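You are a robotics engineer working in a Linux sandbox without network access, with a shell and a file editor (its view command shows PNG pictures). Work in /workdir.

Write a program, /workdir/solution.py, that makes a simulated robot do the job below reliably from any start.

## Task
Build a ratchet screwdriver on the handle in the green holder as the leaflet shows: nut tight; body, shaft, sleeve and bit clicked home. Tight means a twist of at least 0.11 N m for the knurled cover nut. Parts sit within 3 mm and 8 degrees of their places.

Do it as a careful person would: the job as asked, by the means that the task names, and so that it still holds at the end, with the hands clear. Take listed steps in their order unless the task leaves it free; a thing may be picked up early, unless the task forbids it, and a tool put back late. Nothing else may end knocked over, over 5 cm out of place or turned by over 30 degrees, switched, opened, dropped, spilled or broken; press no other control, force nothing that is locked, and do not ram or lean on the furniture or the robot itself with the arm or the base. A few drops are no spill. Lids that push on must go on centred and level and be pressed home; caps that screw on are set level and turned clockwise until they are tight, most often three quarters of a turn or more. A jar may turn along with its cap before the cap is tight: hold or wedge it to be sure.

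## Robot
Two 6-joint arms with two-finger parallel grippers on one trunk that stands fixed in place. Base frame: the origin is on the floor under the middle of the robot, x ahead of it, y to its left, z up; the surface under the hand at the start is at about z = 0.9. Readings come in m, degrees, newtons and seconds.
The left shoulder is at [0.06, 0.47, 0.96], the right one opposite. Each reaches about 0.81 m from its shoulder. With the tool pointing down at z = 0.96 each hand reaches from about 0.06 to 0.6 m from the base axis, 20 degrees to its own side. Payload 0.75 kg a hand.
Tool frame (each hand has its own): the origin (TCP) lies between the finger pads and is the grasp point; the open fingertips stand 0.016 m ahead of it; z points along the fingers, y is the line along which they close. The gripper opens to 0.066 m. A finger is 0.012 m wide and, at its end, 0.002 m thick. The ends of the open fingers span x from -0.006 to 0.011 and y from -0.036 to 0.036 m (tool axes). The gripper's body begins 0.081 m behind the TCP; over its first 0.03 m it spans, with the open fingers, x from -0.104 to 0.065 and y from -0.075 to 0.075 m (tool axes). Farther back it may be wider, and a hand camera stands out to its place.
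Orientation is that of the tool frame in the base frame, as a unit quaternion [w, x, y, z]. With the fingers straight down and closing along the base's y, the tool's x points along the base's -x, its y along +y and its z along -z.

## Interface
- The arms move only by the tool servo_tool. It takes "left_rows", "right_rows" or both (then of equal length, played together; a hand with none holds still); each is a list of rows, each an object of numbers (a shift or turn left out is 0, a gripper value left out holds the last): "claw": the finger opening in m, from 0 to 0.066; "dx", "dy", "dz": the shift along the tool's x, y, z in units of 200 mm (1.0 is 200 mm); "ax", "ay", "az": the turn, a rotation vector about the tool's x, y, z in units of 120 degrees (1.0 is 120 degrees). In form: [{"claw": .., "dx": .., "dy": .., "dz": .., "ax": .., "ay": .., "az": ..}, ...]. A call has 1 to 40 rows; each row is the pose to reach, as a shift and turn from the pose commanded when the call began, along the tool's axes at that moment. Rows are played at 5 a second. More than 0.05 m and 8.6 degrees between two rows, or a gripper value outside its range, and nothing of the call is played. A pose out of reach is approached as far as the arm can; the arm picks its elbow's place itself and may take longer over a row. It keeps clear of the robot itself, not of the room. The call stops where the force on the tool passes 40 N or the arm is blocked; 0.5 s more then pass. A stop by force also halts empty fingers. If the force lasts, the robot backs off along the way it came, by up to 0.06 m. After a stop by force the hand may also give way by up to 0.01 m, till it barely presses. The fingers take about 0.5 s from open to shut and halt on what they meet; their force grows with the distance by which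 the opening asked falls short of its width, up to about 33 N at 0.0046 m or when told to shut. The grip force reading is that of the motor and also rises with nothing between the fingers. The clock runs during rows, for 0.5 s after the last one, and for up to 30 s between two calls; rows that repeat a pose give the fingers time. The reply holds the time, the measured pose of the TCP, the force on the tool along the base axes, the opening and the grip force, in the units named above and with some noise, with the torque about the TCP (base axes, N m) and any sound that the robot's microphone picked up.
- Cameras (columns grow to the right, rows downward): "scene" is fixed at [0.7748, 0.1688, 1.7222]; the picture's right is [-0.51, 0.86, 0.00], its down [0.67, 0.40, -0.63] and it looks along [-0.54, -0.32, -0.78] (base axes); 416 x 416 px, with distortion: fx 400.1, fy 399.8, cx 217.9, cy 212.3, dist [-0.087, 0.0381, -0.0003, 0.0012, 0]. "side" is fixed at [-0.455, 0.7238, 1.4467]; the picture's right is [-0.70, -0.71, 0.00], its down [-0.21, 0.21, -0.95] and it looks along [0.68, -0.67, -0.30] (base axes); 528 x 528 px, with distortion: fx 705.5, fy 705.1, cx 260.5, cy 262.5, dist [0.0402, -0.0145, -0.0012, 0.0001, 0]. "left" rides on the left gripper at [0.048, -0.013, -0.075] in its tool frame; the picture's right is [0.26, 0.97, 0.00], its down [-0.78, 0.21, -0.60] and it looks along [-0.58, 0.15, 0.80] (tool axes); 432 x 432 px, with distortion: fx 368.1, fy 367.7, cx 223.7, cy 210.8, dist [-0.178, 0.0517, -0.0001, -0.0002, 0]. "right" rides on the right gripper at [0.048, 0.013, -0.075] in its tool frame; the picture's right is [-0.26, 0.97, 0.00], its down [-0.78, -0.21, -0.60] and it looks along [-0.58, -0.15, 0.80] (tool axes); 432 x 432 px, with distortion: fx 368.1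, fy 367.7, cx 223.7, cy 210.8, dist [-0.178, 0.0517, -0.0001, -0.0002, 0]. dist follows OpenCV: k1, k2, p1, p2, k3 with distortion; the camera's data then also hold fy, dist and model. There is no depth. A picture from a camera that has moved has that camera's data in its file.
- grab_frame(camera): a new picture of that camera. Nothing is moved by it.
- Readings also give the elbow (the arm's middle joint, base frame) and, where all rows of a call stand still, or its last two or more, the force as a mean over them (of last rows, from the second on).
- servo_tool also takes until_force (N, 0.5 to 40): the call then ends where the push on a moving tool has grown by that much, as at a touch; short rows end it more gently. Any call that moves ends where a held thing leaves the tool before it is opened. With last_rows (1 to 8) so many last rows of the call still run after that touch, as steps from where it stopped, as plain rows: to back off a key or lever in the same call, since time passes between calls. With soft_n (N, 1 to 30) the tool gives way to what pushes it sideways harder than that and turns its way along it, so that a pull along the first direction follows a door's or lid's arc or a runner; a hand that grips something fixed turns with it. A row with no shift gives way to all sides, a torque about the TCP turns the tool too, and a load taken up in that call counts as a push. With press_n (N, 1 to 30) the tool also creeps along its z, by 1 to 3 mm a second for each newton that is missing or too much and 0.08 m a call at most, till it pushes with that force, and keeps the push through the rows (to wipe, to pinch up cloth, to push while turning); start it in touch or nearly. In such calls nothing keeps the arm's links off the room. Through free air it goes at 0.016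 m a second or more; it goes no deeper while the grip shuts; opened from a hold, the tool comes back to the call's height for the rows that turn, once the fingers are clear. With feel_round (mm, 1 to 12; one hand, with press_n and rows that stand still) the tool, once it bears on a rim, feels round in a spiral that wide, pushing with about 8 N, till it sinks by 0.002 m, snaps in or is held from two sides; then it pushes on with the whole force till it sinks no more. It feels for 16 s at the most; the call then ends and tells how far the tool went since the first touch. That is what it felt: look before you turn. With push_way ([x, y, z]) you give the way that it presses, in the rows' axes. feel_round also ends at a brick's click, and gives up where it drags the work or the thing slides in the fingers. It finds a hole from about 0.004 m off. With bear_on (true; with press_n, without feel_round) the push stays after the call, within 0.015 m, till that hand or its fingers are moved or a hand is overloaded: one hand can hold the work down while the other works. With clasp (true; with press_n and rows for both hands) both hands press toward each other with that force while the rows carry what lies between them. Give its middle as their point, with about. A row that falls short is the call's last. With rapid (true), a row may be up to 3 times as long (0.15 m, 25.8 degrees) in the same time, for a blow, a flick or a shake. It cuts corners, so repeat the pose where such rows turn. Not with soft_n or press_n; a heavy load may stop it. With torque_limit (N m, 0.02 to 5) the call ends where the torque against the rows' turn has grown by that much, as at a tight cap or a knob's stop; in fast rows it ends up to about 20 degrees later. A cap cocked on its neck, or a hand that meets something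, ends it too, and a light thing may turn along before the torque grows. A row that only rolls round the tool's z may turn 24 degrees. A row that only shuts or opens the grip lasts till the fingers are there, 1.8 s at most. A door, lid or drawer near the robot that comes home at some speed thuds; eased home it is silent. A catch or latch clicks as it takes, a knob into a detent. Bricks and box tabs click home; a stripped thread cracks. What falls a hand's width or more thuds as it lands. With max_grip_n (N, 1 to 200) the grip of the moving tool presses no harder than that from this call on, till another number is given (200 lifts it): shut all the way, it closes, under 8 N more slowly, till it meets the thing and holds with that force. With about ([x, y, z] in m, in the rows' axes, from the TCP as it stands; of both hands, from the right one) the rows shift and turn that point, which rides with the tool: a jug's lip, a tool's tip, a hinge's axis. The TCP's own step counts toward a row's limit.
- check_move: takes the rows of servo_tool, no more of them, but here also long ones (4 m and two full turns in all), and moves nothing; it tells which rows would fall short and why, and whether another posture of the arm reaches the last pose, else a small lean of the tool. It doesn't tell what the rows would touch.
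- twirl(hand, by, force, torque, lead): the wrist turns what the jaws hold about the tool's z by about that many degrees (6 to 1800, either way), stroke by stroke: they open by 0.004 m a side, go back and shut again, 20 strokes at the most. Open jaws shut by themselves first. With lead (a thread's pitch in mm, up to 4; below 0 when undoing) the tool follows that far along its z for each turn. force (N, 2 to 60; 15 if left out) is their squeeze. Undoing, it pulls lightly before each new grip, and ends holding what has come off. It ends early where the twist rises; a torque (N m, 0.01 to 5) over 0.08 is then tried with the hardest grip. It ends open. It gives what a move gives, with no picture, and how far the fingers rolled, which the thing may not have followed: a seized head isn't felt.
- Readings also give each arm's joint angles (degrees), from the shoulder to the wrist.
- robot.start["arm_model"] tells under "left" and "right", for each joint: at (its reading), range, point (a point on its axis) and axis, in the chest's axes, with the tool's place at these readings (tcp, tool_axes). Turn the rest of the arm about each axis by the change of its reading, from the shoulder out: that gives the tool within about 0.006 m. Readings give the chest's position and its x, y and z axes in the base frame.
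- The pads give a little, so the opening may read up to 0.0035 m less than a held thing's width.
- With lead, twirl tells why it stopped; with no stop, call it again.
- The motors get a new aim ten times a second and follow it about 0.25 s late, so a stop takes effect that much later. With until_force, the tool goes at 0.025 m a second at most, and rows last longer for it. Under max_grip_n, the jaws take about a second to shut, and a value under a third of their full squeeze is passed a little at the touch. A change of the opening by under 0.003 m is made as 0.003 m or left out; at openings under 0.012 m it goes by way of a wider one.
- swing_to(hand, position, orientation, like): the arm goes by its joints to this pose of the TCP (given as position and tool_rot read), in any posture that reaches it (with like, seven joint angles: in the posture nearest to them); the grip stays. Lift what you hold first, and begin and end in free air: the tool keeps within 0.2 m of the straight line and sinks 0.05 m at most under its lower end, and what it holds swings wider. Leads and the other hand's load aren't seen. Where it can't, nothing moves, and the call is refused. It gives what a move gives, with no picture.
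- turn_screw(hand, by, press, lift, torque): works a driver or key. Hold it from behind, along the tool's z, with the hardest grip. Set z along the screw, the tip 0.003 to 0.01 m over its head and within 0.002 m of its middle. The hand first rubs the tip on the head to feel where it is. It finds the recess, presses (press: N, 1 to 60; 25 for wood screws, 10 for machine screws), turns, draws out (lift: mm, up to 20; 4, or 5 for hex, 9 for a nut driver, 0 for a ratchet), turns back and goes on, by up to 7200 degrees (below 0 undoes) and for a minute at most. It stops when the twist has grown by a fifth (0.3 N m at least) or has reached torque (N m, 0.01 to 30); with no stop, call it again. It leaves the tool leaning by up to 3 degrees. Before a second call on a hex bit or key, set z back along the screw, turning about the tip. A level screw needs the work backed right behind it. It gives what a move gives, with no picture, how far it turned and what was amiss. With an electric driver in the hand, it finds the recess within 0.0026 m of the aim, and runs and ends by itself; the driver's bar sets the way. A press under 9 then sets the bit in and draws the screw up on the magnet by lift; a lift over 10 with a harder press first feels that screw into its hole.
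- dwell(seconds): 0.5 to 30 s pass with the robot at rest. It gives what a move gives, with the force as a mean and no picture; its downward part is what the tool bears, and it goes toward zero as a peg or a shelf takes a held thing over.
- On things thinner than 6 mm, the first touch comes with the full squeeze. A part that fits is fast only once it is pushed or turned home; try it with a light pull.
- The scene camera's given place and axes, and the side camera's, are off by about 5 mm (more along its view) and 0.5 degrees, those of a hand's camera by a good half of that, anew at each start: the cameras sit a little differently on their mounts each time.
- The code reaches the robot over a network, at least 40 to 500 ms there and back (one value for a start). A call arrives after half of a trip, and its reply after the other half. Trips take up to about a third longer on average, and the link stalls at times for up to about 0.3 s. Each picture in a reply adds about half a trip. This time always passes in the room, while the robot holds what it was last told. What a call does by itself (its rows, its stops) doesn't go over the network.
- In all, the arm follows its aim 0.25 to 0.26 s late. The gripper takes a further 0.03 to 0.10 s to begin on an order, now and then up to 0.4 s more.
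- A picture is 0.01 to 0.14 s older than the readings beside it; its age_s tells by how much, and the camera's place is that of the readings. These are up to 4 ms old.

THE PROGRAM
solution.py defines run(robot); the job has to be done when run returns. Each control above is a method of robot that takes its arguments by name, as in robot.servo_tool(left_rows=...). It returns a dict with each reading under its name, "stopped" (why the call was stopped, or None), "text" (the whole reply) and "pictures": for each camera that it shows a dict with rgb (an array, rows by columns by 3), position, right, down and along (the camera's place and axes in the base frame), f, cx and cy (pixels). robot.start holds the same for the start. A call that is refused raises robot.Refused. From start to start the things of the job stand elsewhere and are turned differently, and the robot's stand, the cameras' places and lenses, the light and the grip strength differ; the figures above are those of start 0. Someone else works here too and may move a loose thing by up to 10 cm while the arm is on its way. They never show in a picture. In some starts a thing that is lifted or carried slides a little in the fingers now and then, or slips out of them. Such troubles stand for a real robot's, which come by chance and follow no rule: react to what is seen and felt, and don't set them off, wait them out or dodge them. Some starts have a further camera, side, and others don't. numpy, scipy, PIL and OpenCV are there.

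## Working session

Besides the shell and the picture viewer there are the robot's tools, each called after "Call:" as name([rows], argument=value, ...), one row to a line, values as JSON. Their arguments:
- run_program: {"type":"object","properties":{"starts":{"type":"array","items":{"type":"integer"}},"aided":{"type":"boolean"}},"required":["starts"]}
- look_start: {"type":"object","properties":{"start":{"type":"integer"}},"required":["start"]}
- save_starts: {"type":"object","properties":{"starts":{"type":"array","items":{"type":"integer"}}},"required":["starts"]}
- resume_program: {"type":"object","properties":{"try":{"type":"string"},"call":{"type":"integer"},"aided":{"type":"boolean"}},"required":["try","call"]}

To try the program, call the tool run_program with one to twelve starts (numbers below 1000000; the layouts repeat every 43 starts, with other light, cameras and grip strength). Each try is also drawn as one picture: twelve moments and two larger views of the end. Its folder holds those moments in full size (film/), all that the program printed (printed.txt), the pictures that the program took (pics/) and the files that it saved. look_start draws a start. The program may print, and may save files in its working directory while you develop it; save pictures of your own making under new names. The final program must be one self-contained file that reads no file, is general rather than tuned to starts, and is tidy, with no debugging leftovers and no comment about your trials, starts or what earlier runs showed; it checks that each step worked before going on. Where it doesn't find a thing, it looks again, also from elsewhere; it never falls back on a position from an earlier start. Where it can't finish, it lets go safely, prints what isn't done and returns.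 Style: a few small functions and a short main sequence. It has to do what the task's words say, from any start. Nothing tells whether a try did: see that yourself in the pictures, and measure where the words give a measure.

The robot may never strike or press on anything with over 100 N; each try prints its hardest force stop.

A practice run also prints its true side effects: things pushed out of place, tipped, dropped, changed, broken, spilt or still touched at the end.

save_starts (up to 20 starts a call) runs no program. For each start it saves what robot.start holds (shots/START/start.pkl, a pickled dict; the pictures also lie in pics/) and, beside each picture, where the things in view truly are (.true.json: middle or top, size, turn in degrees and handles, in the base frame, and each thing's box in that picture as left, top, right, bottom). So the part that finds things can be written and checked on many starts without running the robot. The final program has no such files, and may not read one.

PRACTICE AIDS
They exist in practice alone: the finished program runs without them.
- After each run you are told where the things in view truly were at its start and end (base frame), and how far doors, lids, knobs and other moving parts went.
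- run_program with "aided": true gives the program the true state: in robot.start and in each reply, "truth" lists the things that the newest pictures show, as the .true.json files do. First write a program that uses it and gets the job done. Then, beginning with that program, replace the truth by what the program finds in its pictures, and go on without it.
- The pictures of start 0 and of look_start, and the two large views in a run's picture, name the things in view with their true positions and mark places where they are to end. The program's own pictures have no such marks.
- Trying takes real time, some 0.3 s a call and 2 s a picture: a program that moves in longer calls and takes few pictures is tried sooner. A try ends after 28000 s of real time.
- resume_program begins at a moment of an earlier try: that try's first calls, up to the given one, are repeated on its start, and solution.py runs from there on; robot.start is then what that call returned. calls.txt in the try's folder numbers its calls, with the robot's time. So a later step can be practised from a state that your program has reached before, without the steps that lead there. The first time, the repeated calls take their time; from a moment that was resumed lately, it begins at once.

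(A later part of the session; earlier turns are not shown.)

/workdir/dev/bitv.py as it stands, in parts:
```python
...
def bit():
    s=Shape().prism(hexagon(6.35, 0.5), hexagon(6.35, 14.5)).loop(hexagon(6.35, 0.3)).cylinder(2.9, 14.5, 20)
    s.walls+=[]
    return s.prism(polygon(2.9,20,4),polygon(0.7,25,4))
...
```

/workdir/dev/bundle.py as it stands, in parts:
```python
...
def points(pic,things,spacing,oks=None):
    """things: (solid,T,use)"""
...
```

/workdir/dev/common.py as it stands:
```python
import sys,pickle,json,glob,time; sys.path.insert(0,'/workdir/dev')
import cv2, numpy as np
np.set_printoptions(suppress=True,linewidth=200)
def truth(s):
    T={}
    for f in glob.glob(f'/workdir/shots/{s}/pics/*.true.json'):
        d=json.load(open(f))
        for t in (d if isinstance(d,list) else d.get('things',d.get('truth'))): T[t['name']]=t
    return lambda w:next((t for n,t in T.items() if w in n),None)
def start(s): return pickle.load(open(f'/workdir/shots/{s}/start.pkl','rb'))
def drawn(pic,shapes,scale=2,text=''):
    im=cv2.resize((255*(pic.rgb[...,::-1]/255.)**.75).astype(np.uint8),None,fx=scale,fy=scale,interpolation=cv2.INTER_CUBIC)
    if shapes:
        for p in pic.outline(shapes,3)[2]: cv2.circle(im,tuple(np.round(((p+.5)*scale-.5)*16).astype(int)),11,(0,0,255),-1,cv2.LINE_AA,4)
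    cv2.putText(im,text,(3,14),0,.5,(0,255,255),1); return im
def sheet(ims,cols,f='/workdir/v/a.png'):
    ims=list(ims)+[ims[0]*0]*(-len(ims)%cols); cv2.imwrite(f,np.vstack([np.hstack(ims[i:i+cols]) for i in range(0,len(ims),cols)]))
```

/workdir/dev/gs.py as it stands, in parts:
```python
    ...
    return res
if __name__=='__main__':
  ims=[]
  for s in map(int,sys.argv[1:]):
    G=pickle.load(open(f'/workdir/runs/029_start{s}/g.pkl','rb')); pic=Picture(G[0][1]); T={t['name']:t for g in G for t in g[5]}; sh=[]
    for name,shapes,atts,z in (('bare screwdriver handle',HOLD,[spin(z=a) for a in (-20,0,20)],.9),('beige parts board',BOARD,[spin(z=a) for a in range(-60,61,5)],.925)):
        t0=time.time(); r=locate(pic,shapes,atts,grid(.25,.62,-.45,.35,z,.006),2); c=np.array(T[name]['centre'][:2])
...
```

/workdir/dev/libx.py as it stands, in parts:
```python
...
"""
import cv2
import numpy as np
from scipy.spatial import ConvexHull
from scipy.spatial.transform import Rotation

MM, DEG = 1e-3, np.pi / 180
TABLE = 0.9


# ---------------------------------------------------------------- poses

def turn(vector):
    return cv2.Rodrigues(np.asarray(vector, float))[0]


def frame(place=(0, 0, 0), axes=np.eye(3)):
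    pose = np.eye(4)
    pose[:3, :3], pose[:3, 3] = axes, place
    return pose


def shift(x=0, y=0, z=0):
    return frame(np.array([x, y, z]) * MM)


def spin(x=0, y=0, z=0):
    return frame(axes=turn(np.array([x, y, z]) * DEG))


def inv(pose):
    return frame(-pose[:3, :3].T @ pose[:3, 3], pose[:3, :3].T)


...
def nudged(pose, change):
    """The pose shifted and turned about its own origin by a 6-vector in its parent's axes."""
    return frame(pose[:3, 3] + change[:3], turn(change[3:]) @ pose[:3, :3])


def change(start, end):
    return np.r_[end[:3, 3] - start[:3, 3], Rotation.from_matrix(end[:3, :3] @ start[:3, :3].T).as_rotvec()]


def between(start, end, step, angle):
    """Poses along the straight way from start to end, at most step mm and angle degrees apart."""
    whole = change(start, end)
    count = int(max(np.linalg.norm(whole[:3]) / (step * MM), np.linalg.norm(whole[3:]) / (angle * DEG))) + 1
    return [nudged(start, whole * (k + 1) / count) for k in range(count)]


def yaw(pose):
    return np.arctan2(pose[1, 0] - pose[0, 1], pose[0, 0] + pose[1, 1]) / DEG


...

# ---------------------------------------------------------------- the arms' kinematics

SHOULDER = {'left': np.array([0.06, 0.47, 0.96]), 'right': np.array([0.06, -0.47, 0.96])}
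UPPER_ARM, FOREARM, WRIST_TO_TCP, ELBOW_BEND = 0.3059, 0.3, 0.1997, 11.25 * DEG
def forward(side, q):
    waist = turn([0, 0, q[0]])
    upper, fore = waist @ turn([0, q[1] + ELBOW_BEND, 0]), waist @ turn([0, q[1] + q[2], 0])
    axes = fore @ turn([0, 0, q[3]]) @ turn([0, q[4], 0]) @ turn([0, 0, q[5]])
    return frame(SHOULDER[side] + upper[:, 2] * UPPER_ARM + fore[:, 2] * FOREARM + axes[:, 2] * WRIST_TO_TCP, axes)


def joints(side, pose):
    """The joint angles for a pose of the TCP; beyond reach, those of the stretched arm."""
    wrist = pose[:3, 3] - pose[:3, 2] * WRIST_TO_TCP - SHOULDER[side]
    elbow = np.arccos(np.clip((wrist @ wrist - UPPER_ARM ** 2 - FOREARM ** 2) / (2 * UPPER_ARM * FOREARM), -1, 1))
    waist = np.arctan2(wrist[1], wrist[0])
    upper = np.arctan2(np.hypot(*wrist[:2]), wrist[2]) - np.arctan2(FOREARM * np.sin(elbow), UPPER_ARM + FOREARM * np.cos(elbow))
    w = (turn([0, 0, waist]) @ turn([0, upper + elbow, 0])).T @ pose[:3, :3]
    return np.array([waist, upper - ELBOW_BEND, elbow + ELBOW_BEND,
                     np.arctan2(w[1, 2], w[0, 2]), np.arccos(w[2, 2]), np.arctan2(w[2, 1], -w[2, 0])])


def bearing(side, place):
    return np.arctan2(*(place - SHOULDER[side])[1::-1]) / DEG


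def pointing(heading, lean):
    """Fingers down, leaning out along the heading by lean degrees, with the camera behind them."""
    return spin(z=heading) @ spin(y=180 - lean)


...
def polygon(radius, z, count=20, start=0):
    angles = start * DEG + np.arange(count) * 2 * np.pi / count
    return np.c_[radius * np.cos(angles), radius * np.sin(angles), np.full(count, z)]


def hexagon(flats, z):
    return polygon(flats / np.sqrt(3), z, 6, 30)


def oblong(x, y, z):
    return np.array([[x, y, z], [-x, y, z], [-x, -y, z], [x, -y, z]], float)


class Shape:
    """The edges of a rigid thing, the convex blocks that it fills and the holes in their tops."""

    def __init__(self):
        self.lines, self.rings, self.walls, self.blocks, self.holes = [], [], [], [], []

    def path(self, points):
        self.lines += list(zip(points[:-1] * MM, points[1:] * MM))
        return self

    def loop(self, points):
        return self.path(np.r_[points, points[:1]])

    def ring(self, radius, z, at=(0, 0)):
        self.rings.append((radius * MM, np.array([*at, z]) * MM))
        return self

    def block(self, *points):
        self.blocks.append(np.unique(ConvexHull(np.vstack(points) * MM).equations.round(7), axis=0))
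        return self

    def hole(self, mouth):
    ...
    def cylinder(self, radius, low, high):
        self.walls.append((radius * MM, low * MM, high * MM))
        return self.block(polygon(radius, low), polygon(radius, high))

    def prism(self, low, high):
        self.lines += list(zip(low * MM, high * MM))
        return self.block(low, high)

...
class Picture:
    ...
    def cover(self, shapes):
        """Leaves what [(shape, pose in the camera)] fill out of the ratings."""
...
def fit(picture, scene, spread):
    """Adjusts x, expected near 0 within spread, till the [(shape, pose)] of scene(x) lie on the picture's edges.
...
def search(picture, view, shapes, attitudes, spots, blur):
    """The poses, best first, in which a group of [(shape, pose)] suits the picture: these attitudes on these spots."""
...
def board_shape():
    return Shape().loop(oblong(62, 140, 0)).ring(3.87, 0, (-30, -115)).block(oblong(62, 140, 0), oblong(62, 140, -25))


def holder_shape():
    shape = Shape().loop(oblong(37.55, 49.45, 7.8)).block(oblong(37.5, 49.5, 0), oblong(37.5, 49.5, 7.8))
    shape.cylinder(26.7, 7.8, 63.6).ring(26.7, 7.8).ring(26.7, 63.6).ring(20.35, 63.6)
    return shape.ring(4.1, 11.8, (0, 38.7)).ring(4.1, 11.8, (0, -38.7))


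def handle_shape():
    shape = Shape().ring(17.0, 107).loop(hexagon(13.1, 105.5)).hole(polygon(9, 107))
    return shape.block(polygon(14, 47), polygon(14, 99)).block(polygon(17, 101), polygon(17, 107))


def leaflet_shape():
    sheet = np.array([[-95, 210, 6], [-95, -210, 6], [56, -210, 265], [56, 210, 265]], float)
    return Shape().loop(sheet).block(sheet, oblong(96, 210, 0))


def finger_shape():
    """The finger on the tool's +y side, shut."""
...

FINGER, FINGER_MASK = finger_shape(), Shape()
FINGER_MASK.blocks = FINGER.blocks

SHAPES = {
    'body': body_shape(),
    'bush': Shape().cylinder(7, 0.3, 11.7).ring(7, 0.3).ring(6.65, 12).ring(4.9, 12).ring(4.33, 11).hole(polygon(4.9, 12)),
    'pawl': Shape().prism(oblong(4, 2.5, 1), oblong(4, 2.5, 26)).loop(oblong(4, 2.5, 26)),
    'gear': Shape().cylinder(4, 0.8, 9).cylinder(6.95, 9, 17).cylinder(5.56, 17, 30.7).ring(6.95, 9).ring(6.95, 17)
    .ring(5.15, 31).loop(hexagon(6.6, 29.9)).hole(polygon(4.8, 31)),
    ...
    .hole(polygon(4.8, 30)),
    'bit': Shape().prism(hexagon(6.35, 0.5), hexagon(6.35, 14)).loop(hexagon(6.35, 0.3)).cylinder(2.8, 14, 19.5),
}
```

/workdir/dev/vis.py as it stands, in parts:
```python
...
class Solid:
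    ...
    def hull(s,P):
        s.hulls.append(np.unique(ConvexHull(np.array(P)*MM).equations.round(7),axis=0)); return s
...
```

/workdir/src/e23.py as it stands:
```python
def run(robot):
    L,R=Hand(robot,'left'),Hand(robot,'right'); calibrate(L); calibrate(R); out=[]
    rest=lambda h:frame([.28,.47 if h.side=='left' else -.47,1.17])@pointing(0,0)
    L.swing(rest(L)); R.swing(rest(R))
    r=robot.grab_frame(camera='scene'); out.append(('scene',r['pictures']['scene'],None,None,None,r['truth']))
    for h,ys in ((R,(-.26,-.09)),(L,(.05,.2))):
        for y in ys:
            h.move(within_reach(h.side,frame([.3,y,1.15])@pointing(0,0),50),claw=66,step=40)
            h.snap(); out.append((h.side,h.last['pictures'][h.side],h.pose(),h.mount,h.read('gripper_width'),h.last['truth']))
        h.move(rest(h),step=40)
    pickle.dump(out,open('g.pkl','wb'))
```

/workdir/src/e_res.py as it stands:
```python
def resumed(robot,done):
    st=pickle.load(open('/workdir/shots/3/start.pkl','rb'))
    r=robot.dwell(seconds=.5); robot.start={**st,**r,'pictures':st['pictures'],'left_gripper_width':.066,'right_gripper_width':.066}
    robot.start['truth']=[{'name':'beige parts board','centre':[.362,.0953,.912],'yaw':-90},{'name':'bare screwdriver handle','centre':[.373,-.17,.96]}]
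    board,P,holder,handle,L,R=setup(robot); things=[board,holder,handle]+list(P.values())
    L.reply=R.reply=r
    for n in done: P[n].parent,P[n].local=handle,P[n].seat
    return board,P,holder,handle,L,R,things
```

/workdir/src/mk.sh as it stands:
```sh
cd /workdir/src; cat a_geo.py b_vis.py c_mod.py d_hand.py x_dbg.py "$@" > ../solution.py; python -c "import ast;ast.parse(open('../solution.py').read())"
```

View /workdir/v/a.png

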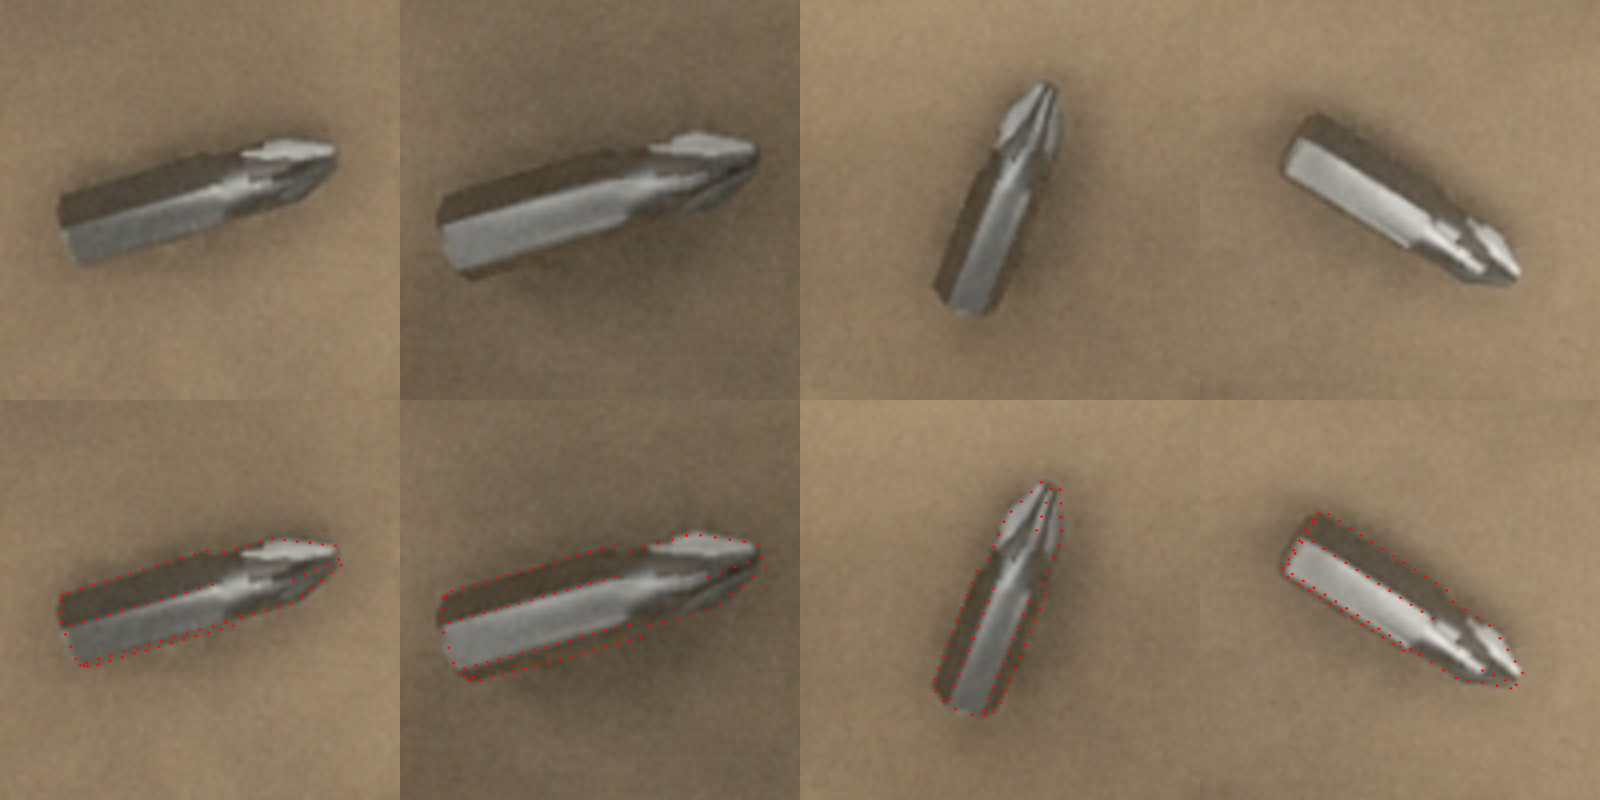

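```bash
cd /workdir/src; mkdir -p ../old/src2; cp *.py mk.sh ../old/src2/; rm e23.py e_res.py e_set.py e_work.py
python - <<'E'
import re
s=open('a_geo.py').read()
s=s.replace('''import cv2
import numpy as np
''','''from collections import namedtuple
from itertools import combinations, product

import cv2
import numpy as np
''')
s=s.replace('''MM, DEG = 1e-3, np.pi / 180
TABLE = 0.9
''','''MM, DEG = 1e-3, np.pi / 180
UNITS = np.repeat([MM, DEG], 3)
TABLE = 0.9


class Mishap(Exception):
    """A step that has not worked."""


def require(condition, trouble):
    if not condition:
        raise Mishap(trouble)
''')
i=s.index('def yaw(pose)'); j=s.index('# ---------------------------------------------------------------- the arms')
s=s[:i]+'''def azimuth(vector):
    return np.arctan2(vector[1], vector[0]) / DEG


def turned(pose, step):
    """The pose turned about its own z in steps of so many degrees."""
    return np.array([pose @ spin(z=angle) for angle in range(0, 360, step)])


def grid(xs, ys, step, z=TABLE):
    return np.array([*product(np.arange(*xs, step * MM), np.arange(*ys, step * MM), [z])])


'''+s[j:]
i=s.index('def joints(side'); j=s.index('def pointing')
s=s[:i]+'''def joints(side, pose):
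    """The joint angles for a pose of the TCP, or for a stack of them; beyond reach, those of the stretched arm."""
    x, y, z = (pose[..., :3, 3] - pose[..., :3, 2] * WRIST_TO_TCP - SHOULDER[side]).T
    elbow = np.arccos(np.clip((x * x + y * y + z * z - UPPER_ARM ** 2 - FOREARM ** 2) / (2 * UPPER_ARM * FOREARM), -1, 1))
    waist = np.arctan2(y, x)
    upper = np.arctan2(np.hypot(x, y), z) - np.arctan2(FOREARM * np.sin(elbow), UPPER_ARM + FOREARM * np.cos(elbow))
    cw, sw, cf, sf = np.cos(waist), np.sin(waist), np.cos(upper + elbow), np.sin(upper + elbow)
    fore = np.array([[cw * cf, sw * cf, -sf], [-sw, cw, 0 * cw], [cw * sf, sw * sf, cf]])
    w = np.einsum('ij...,kj...->ik...', fore, pose[..., :3, :3].T)
    return np.array([waist, upper - ELBOW_BEND, elbow + ELBOW_BEND,
                     np.arctan2(w[1, 2], w[0, 2]), np.arccos(np.clip(w[2, 2], -1, 1)), np.arctan2(w[2, 1], -w[2, 0])]).T


'''+s[j:]
open('a_geo.py','w').write(s)

s=open('b_vis.py').read()
s=s.replace('''    """The edges of a rigid thing, the convex blocks that it fills and the holes in their tops."""

    def __init__(self):
        self.lines, self.rings, self.walls, self.blocks, self.holes = [], [], [], [], []
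''','''    """The edges of a rigid thing, the convex blocks that it fills, points on their skin and the holes in their tops."""

    def __init__(self):
        self.lines, self.rings, self.walls, self.blocks, self.holes = [], [], [], [], []
        self.skin = np.zeros((0, 3))

    def mask(self):
        """The same without edges: it only hides other things."""
        mask = Shape()
        mask.blocks, mask.skin = self.blocks, self.skin
        return mask
''')
s=s.replace('''        self.blocks.append(np.unique(ConvexHull(np.vstack(points) * MM).equations.round(7), axis=0))
        return self
''','''        hull = ConvexHull(np.vstack(points) * MM)
        self.blocks.append(np.unique(hull.equations.round(7), axis=0))
        corners = hull.points[hull.simplices]
        skin = np.linspace(corners, np.roll(corners, 1, 1), 10).reshape(-1, 3)
        self.skin = np.vstack([self.skin, hull.points, skin[np.unique(skin // (5 * MM), axis=0, return_index=True)[1]]])
        return self
''')
open('b_vis.py','w').write(s)

s=open('c_mod.py').read()
s=s.replace('''FINGER, FINGER_MASK = finger_shape(), Shape()
FINGER_MASK.blocks = FINGER.blocks
''','''def gripper_shape():
    """The rail, the two cameras and the wrist."""
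    shape = Shape()
    for x, length, width, front, back in ((0, 32, 75, -72, -102), (48, 18, 24, -68, -95),
                                          (-65, 40, 24, -81, -128), (0, 36, 36, -100, -230)):
        shape.block(oblong(length, width, front) + [x, 0, 0], oblong(length, width, back) + [x, 0, 0])
    return shape


FINGER, GRIPPER, SLEEVE = finger_shape(), gripper_shape(), Shape().block(polygon(37, 0, 8), polygon(37, -300, 8))
TIP = shift(3.9, 0, 16)
'''.replace('SLEEVE','FOREARM_SHAPE'))
s=s.replace('''.loop(hexagon(6.35, 0.3)).cylinder(2.8, 14, 19.5),
}''','''.loop(hexagon(6.35, 0.3)).cylinder(2.85, 14.5, 20)
    .prism(polygon(2.85, 20, 4), polygon(0.7, 24.7, 4)),
}

# rack: its place on the board; seat: its place on the host; symmetry: degrees after which it fits again;
# grip, width, step: the height at which it is held, its width there, and the degrees between ways to hold it;
# mouth, depth: how far above the seat its foot meets the host, and where it is let go; push: the opening to click it with
Kind = namedtuple('Kind', 'name rack host seat symmetry height grip width step mouth depth push')
KINDS = [
    Kind('body', (30, 100, -20), 'handle', (0, 0, 87), 180, 44, 32, 30.6, 15, 20, 2, 21),
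    Kind('bush', (-30, 110, 0), 'body', (0, 0, 24), 30, 12, 6, 14, 15, 20, 16, None),
    Kind('pawl 1', (-30, 65, -9), 'body', (0, 10, 24), 180, 27, 16, 5, 180, 20, 7, None),
    Kind('pawl 2', (-30, 20, -9), 'body', (0, -10, 24), 180, 27, 16, 5, 180, 20, 7, None),
    Kind('gear', (30, 40, -9), 'body', (0, 0, 27), 60, 31, 22, 11.1, 15, 15, 4, None),
    Kind('collar', (30, -58, 0), 'body', (0, 0, 23.1), 360, 13, 3.5, 38, 15, 20, 0, None),
    Kind('nut', (30, -116, 0), 'body', (0, 0, 38), 30, 18, 5, 38.8, 15, 12, 4, None),
    Kind('shaft', (30, -10, -12), 'gear', (0, 0, 19), 60, 74, 62, 10.6, 15, 12, 3, 0),
    Kind('magnet', (-30, -25, -4), 'shaft', (0, 0, 65), 30, 14, 7.5, 5.9, 15, 9, 3, None),
    Kind('sleeve', (-30, -70, 0), 'shaft', (0, 0, 62), 60, 30, 18, 15, 15, 12, 2, 0),
    Kind('bit', None, 'sleeve', (0, 0, 17), 60, 25, 7, 6.35, 60, 13, 8.5, 14),
]
SPARE_HOLE = (-30, -115)''').replace('hexagon(6.35, 14))','hexagon(6.35, 14.5))')
s=s.replace(".ring(3.87, 0, (-30, -115))",".ring(3.87, 0, SPARE_HOLE)")
open('c_mod.py','w').write(s)
E
cat > d_hand.py <<'E'


# ---------------------------------------------------------------- the hands

PLAY = np.array([0.11, 1.0, 0.42, 0.17, 0.3, 0.17]) * DEG
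STIFFNESS = np.array([2.4, 2.65, 4.5, 0.9, 1.5, 0.15]) / DEG


class Hand:
    """One arm: its readings, corrected by what its camera has seen, and moves that allow for the joints' friction."""

    def __init__(self, robot, side):
        self.robot, self.side, self.reply = robot, side, robot.start
        self.aim, self.offsets, self.doubt, self.clicked = self.reading(), np.zeros(6), 8, False
        self.sag, self.play = np.array([0, 1.25, 0.25, 0, 0.1, 0]) * DEG, PLAY.copy()
        across = 1 if side == 'right' else -1
        self.rest = frame([0.28, -0.45 * across, 1.18]) @ pointing(0, 0)
        self.mount = shift(48.25, 12.8 * across, -74.3) @ spin(z=-165.16 * across) @ spin(y=36.65) @ spin(z=-90)
        self.mount = self.mount @ nudged(np.eye(4), self.mount_error())

    def mount_error(self):
        """How the camera sits on its mount, by the fingers in its first picture."""
        return fit(Picture(self.reply['pictures'][self.side]),
                   lambda x: self.fingers(inv(self.mount @ nudged(np.eye(4), x)), self.width(), FINGER),
                   np.array([2, 2, 4, 0.25, 0.25, 0.25]) * UNITS)[1]

    def read(self, name):
        return self.reply[f'{self.side}_{name}']

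    def reading(self):
        return frame(self.read('position'), Rotation.from_quat(np.roll(self.read('tool_rot'), -1)).as_matrix())

    def width(self):
        return self.read('gripper_width') / MM

    def angles(self):
        return joints(self.side, self.reading())

    def pose(self):
        return forward(self.side, self.angles() + self.offsets)

    def fingers(self, tool, opening, shape=FINGER.mask()):
        return [(shape, tool @ frame([0, side * opening * MM / 2, 0], np.diag([1, side, 1]))) for side in (1, -1)]

    def limbs(self, tool, opening):
        pitch, roll = joints(self.side, tool)[4:] / DEG
        wrist = tool @ frame([0, 0, -WRIST_TO_TCP]) @ spin(z=-roll) @ spin(y=-pitch)
        return self.fingers(tool, opening) + [(GRIPPER, tool), (FOREARM_SHAPE, wrist)]

    def levers(self, point):
        """How far a point of the tool moves for each joint's turn."""
        q = self.angles() + self.offsets
        return np.array([(forward(self.side, q + 1e-5 * unit) - forward(self.side, q)) @ point[:, 3] / 1e-5
                         for unit in np.eye(6)])[:, :3]

    def snap(self):
        return Picture(self.robot.grab_frame(camera=self.side)['pictures'][self.side])

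    def send(self, aims, opening=None, **options):
        for first in range(0, len(aims), 40):
            rows = []
            for aim in aims[first:first + 40]:
                amounts = change(np.eye(4), inv(self.aim) @ aim) / np.repeat([0.2, 120 * DEG], 3)
                rows.append(dict(zip(('dx', 'dy', 'dz', 'ax', 'ay', 'az'), map(float, amounts))))
                if opening is not None:
                    rows[-1]['claw'] = float(min(opening, 66) * MM)
            self.reply = self.robot.servo_tool(**{f'{self.side}_rows': rows}, **options)
            self.aim = forward(self.side, self.angles() - self.sag) if self.reply['stopped'] else aim
            self.clicked |= 'snap' in self.reply['text']
            require(not self.reply['stopped'], self.reply['stopped'])

    def swing(self, pose):
        """Through free air to a pose; this also makes sure where the arm is told to be."""
        rotation = np.roll(Rotation.from_matrix(pose[:3, :3]).as_quat(), 1)
        like = np.insert(joints(self.side, pose) / DEG, 2, 0)
        self.reply = self.robot.swing_to(hand=self.side, position=pose[:3, 3].tolist(), orientation=rotation.tolist(),
                                         like=like.tolist())
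        self.aim = pose

    def grip(self, opening, force=200):
        self.send([self.aim] * 2, opening, max_grip_n=force)
        return self.width()

    def drive(self, goals, opening=None, learn=True):
        """Through joint angles: each joint is led by its play in the way it turns, and at the end eased again."""
        ways = np.clip(np.diff([self.angles(), *goals], axis=0) / (0.03 * DEG), -1, 1)
        for k in range(1, len(ways)):
            ways[k] = np.where(ways[k] == 0, ways[k - 1], ways[k])
        aims = [goal - self.sag + way * self.play for goal, way in zip(goals, ways)]
        aims = [forward(self.side, q) for q in aims + [aims[-1]] * 2 + [goals[-1] - self.sag]]
        self.send([aim for pair in zip([self.aim] + aims, aims) for aim in between(*pair, 48, 8.4)], opening)
        require(abs(self.angles() - goals[-1]).max() < 6 * DEG, 'the arm has not got there')
        if learn:
            lesson = np.array([0.2, 0.5, 0.25, 0.2, 0.25, 0.2]) * (self.angles() - goals[-1]) * (abs(ways[-1]) == 1)
            self.sag += 0.55 * lesson
            self.play = np.clip(self.play - 0.45 * lesson * ways[-1], 0.5 * PLAY, 1.7 * PLAY)

    def way(self, poses, step):
        """Poses along straight ways from here through the given ones, turning as the joints would."""
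        way = []
        for start, end in zip((self.pose(), *poses), poses):
            first, last = joints(self.side, start), joints(self.side, end)
            count = int(max(np.linalg.norm(end[:3, 3] - start[:3, 3]) / MM, 4 * abs(last - first).max() / DEG) / step) + 1
            for place, q in zip(np.linspace(start[:3, 3], end[:3, 3], count + 1)[1:], np.linspace(first, last, count + 1)[1:]):
                way.append(frame(place, forward(self.side, q)[:3, :3]))
        return np.array(way)

    def move(self, *poses, step=20, opening=None, learn=True):
        self.drive(joints(self.side, self.way(poses, step)) - self.offsets, opening, learn)

    def rise(self, height):
        self.move(shift(z=height) @ self.pose(), step=5)

    def finest_joints(self, point):
        """The shoulder, for the height, and the two joints that move a point of the tool sideways most finely."""
        levers = self.levers(point)
        lengths = np.linalg.norm(levers, axis=1) + 1e-6
        coarseness = PLAY * lengths / MM + 0.08 / lengths
        return max(([1, *pair] for pair in combinations((0, 2, 3, 4), 2)),
                   key=lambda trio: abs(np.linalg.det(levers[trio])) / lengths[trio].prod() / coarseness[trio[1:]].sum())

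    def settle(self, goal, point, within, slack=1):
        """Brings a point of the tool to its goal: within so many mm sideways, and slack mm in height.

        The joints stick and slip, so the last bit is tried with few of them, from a run-up, till it fits."""
        for count in range(20):
            trio, miss = self.finest_joints(point), change(self.pose() @ point, goal @ point)
            per_mm = MM / np.linalg.norm(self.levers(point)[trio], axis=1)
            misses = np.linalg.solve(self.levers(point)[trio].T, miss[:3]) / per_mm
            needed = abs(misses) > np.array([slack, within, within]) * max(1, count / 10)
            if (abs(misses) > [5, 3, 3]).any() or np.linalg.norm(miss[3:]) > 1.3 * DEG:
                self.move(goal)
            elif needed.any():
                run_up = -np.sign(misses) * [0, 2.4, 2.4] * (abs(misses) < 1.4)
                self.drive([self.angles() + step * needed * per_mm @ np.eye(6)[trio] for step in (run_up, run_up, misses)])
            else:
                break

    def above(self, goal, point):
        return (self.pose() @ point - goal @ point)[2, 3] / MM

    def dip(self, goal, point):
        """Down by the shoulder alone, so that no other joint slips, to the goal's height or till held up."""
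        per_mm = np.eye(6)[1] * MM / np.linalg.norm(self.levers(point)[1])
        for extra in (0, 1.5, 3):
            rest = self.above(goal, point)
            if rest > 0.5:
                self.drive([self.angles() + per_mm * (rest + extra) * share for share in (0.3, 0.6, 1)], learn=False)

    def enter(self, goal, point):
        """Lines up a point of the tool so that the shoulder alone takes it through its goal, and does so."""
        per_mm = np.eye(6)[1] * MM / np.linalg.norm(self.levers(point)[1])
        self.settle(forward(self.side, joints(self.side, goal) - 4 * per_mm), point, 0.3, 2)
        self.dip(shift(z=-2) @ goal, point)

    def sink(self, goal, point):
        """Straight down in short stages to the goal or till held up."""
        extra = 0
        while (rest := self.above(goal, point)) > 0.8 and extra < 7:
            self.move(shift(z=max(rest - 5, 0) - extra) @ goal, step=2, learn=False)
            extra = 0 if rest - self.above(goal, point) > 1 else extra + 2.5

    def press(self, point, force):
        """Pushes straight down with a point of the tool, each joint led by its share of the load, and eases again."""
        load = -self.levers(point)[:, 2] * force / STIFFNESS + np.eye(6)[1] * self.play
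        for shares in ((0.2, 0.4, 0.6, 0.8, 1, 1, 1, 1), (0.6, 0.3, 0)):
            self.send([forward(self.side, self.angles() - self.sag + load * share) for share in shares])
E
cd ../dev; cat ../src/a_geo.py ../src/b_vis.py ../src/c_mod.py ../src/d_hand.py > libx.py; cat > t7.py <<'E'
from common import *; from libx import *
import types
q=np.array([.3,.2,1.2,.4,.9,-.5]); P=np.array([[forward('left',q+.1*i+.02*j) for i in range(3)] for j in range(2)])
print(joints('left',P).shape, joints('left',P)[1,2]-(q+.2+.02), joints('left',P[0,0])-q)
print({k:len(s.skin) for k,s in SHAPES.items()},len(FINGER.skin),len(GRIPPER.skin),len(FOREARM_SHAPE.skin))
for s in (1,2,5,6,9,10,14,17,19,24,25,37):
    G=pickle.load(open(f'/workdir/runs/029_start{s}/g.pkl','rb')); r=types.SimpleNamespace(start=start(s)); t0=time.time()
    print(s,*[(change(next(g[3] for g in G if g[0]==side),Hand(r,side).mount)/UNITS).round(1) for side in('left','right')],round(time.time()-t0,1))
print([(g[0],g[2][:3,3].round(2) if g[2] is not None else 0) for g in G])
E
python t7.py
```

```text
(2, 3, 6) [ 0.  0. -0.  0.  0.  0.] [ 0.  0.  0.  0.  0. -0.]
{'body': 433, 'bush': 76, 'pawl': 32, 'gear': 212, 'collar': 188, 'nut': 348, 'shaft': 244, 'magnet': 52, 'sleeve': 112, 'bit': 88} 231 602 307
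1 [ 0. -0.  0. -0. -0. -0.] [ 0.  0.  0.  0. -0.  0.] 1.4
2 [ 0. -0.  0. -0. -0. -0.] [-0.  0.  0.  0.  0. -0.] 1.3
5 [-0.  0. -0. -0.  0.  0.] [ 0.  0.  0.  0. -0. -0.] 1.4
6 [-0. -0.  0. -0. -0. -0.] [ 0. -0. -0. -0.  0. -0.] 1.3
9 [ 0.  0.  0.  0. -0.  0.] [ 0. -0.  0. -0. -0. -0.] 1.3
10 [ 0. -0.  0. -0. -0.  0.] [-0. -0. -0. -0.  0. -0.] 1.3
14 [-0.  0. -0. -0.  0.  0.] [ 0. -0.  0. -0. -0. -0.] 1.3
17 [-0.  0.  0. -0.  0.  0.] [-0. -0. -0. -0.  0. -0.] 1.3
19 [ 0.  0. -0.  0.  0.  0.] [ 0. -0. -0. -0.  0. -0.] 1.3
24 [-0. -0.  0.  0.  0. -0.] [ 0.  0.  0.  0. -0. -0.] 1.4
25 [ 0. -0.  0. -0. -0. -0.] [-0. -0. -0. -0.  0. -0.] 1.4
37 [-0.  0. -0.  0.  0.  0.] [-0. -0. -0. -0.  0. -0.] 1.4
[('scene', 0), ('right', array([ 0.3 , -0.26,  1.15])), ('right', array([ 0.3 , -0.09,  1.15])), ('left', array([0.3 , 0.05, 1.15])), ('left', array([0.3 , 0.2 , 1.15]))]
```

```bash
cd /workdir/dev; cat > gs2.py <<'E'
from common import *; from libx import *
BOARD=[(board_shape(),np.eye(4))]+[(SHAPES[k.name.split()[0]],shift(*k.rack)) for k in KINDS if k.rack]
HOLD=[(holder_shape(),np.eye(4)),(handle_shape(),shift(z=8))]
LEAF=[(leaflet_shape(),np.eye(4))]
def sight(picture,camera,doubt,shapes,atts,spots,blur,masks=[]):
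    def trial(pose):
        def scene(x):
            view=inv(nudged(camera,x[:6]))
            return [(s,view@nudged(pose,x[6:])@l) for s,l in shapes]+masks
        sc,x,o,m=fit(picture,scene,np.r_[np.repeat(doubt,3),8,8,0,0,0,3]*np.tile(UNITS,2))
        return sc,len(o),nudged(pose,x[6:])
    return [trial(p) for p in search(picture,inv(camera),shapes,atts,spots,blur)[:3]]
if __name__=='__main__':
  ims=[]; what=sys.argv[1]
  for s in map(int,sys.argv[2:]):
    G=pickle.load(open(f'/workdir/runs/029_start{s}/g.pkl','rb')); T={t['name']:t for g in G for t in g[5]}
    name,shapes,atts,spots={'h':('bare screwdriver handle',HOLD,[spin(z=a) for a in (-20,0,20)],grid((.25,.62),(-.45,.2),6)),
      'b':('beige parts board',BOARD,[spin(z=a) for a in range(-60,61,6)],grid((.25,.62),(-.2,.35),8,.925)),
      'l':('leaflet',LEAF,[spin(z=a) for a in range(-15,16,3)],grid((.4,.8),(-.55,.0),8))}[what]
    t=next(t for n,t in T.items() if name in n); c=np.array(t['centre'][:2]); line=f'{s} '
    for g in G:
        if what=='l' and g[0]=='left' or what=='h' and g[0]=='left': continue
        pic=Picture(g[1]); t0=time.time(); masks=[]
        if g[0]=='scene': cam,d,blur=pic.pose,(5,.5),3
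        else:
            cam,d,blur=g[2]@g[3],(5,2),7; masks=Hand.fingers(None,inv(g[3]),g[4]/MM); pic.cover(masks)
        r=sight(pic,cam,d,shapes,atts,spots,blur,masks)
        if r:
            a,n,p=max(r,key=lambda r:r[0]); line+=f'| {a:.2f}/{n} {((p[:2,3]-c)/MM).round(0)} {azimuth(p[:3,0])-90-t["yaw"]:.0f} {time.time()-t0:.0f}s '
    print(line,flush=True)
E
(python gs2.py l 1 2 5 6 9 10 14 17 19 24 25 37; python gs2.py h 1 2 5 6 9 10 14 17 19 24 25 37) > /tmp/a.txt 2>&1 & timeout 500 python gs2.py b 1 2 5 6 9 10 14 17 19 24 25 37 > /tmp/b.txt 2>&1; wait; cat /tmp/a.txt /tmp/b.txt | cut -c1-200
```

```text
1 | 0.89/140 [ 6. -2.] 0 1s | 0.89/78 [-8.  5.] 0 1s | 0.88/73 [-8.  4.] 0 1s 
2 | 0.89/114 [-4. 17.] 1 1s | 0.84/57 [-239.   34.] -2 1s | 0.84/52 [23. -8.] -1 1s 
5 | 0.83/106 [-1.  0.] 0 1s | 0.89/64 [-5.  4.] 1 1s | 0.58/98 [152.  36.] -1 1s 
6 | 0.85/129 [ 3. 11.] 0 1s | 0.90/81 [ 3. -2.] 2 1s | 0.89/69 [17.  9.] 1 1s 
9 | 0.79/62 [ 3. -5.] 0 1s | 0.65/73 [158.  15.] -1 1s | 0.90/65 [-18. -23.] -4 1s 
10 | 0.85/111 [-6.  6.] -0 1s | 0.89/80 [ 7. -9.] 0 1s | 0.87/83 [ 8. 10.] -3 1s 
14 | 0.86/42 [-209. -148.] 0 1s | 0.87/77 [-15.  12.] -1 1s | 0.90/74 [-15.   2.] 0 1s 
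17 | 0.90/130 [-2.  3.] 1 1s | 0.58/77 [   8. -162.] 7 1s | 0.80/75 [26. 13.] 4 1s 
19 | 0.79/111 [ 4. 12.] 1 1s | 0.85/58 [-165.    7.] 4 1s | 0.77/39 [-165.  238.] 4 1s 
24 | 0.91/113 [-11.  -0.] -0 1s | 0.76/57 [104.  -6.] -0 1s | 0.69/77 [114.  60.] -2 1s 
25 | 0.92/116 [2. 4.] -0 1s | 0.87/65 [1. 3.] 5 1s | 0.71/67 [-237.   19.] 3 1s 
37 | 0.80/114 [-9. -1.] -0 1s | 0.89/59 [-192. -105.] -3 1s | 0.78/39 [-239.  127.] -4 1s 
1 | 0.65/100 [ 11. -13.] -0 1s | 0.71/199 [-2.  2.] 1 1s | 0.16/207 [ 70. 211.] 19 1s 
2 | 0.57/84 [-0. 10.] -1 1s | 0.72/224 [ 1. -2.] -2 1s | 0.33/50 [ -8. 439.] 2 1s 
5 | 0.59/99 [ 3. -2.] -0 1s | 0.17/195 [110. -87.] 20 1s | 0.77/222 [1. 0.] 1 1s 
6 | 0.42/98 [ 6. 13.] 0 1s | 0.75/227 [ 0. -3.] 0 1s | 0.26/46 [-21. 351.] -1 1s 
9 | 0.59/97 [ 2. -2.] -1 1s | 0.75/223 [ 2. -8.] -3 1s | 0.22/41 [  5. 345.] -19 1s 
10 | 0.67/87 [-0.  4.] -0 1s | 0.18/199 [  93. -163.] 23 1s | 0.73/228 [-1.  6.] -0 1s 
14 | 0.73/109 [1. 3.] 0 1s | 0.70/178 [-2.  2.] 0 1s | 0.22/51 [-45. 363.] -4 1s 
17 | 0.65/97 [-3. 10.] 1 1s | 0.58/189 [ 2. -6.] 2 1s | 0.62/180 [ 9. -6.] 2 1s 
19 | 0.55/96 [10. 14.] 1 1s | 0.71/210 [3. 4.] -1 1s | 0.21/191 [119.  94.] 22 1s 
24 | 0.56/102 [-11.  -9.] 0 1s | 0.26/178 [ 223. -224.] 21 1s | 0.72/240 [-4. -3.] 1 1s 
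25 | 0.66/103 [8. 3.] -0 1s | 0.17/180 [ 134. -137.] 21 1s | 0.70/217 [ 8. -0.] 1 1s 
37 | 0.62/96 [-12. -11.] -0 1s | 0.21/177 [ 139. -171.] 23 1s | 0.72/214 [ 4. -1.] -2 1s 
1 | 0.50/460 [ 5. -1.] 1 9s | 0.19/523 [ 140. -218.] -79 5s | 0.63/378 [-8.  2.] 2 13s | 0.68/563 [-2. -2.] 2 15s | 0.19/434 [-87.  79.] -75 14s 
2 | 0.64/417 [-3.  8.] -0 9s | 0.20/342 [ 192. -123.] 53 5s | 0.69/549 [1. 3.] -3 14s | 0.72/620 [-5.  4.] 2 14s | 0.14/587 [183. 258.] -11 11s 
5 | 0.67/408 [ 3. -1.] -0 7s | 0.22/432 [ 202. -344.] -9 4s | 0.63/284 [-20.  -2.] 4 12s | 0.65/384 [-0. -0.] -1 14s | 0.71/530 [-3.  2.] 1 13s 
6 | 0.35/385 [21. 98.] -3 8s | 0.23/406 [ 157. -224.] -1 5s | 0.70/370 [-12.   3.] 3 13s | 0.71/518 [ 0. -4.] -2 15s | 0.23/505 [-64.  57.] -49 13s 
9 | 0.68/440 [ 5. -1.] -0 8s | 0.22/419 [ 155. -250.] -0 5s | 0.67/367 [-2. -1.] -0 14s | 0.72/504 [2. 7.] 1 15s | 0.17/257 [-24. -39.] -8 12s 
10 | 0.68/438 [-1.  3.] -0 8s | 0.25/420 [ 150. -372.] -7 4s | 0.18/575 [ 209. -296.] -22 13s | 0.66/258 [-7. 10.] 3 14s | 0.73/618 [-0. 10.] 4 12s 
14 | 0.69/428 [-0. -1.] 0 5s | 0.19/487 [ 163. -192.] -56 3s | 0.62/447 [-6.  1.] 1 10s | 0.72/617 [5. 9.] 3 13s | 0.67/279 [-2.  6.] -1 11s 
17 | 0.71/460 [5. 3.] -0 7s | 0.21/376 [ 260. -316.] 14 4s | 0.57/315 [-5. -6.] 2 12s | 0.58/392 [1. 7.] -1 13s | 0.62/536 [-4.  3.] -3 12s 
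19 | 0.65/395 [ 8. 12.] 0 6s | 0.20/437 [ 140. -223.] -66 5s | 0.69/294 [ 3. 10.] -2 13s | 0.72/549 [-0. -2.] -0 15s | 0.21/515 [-58.  62.] -49 11s 
```

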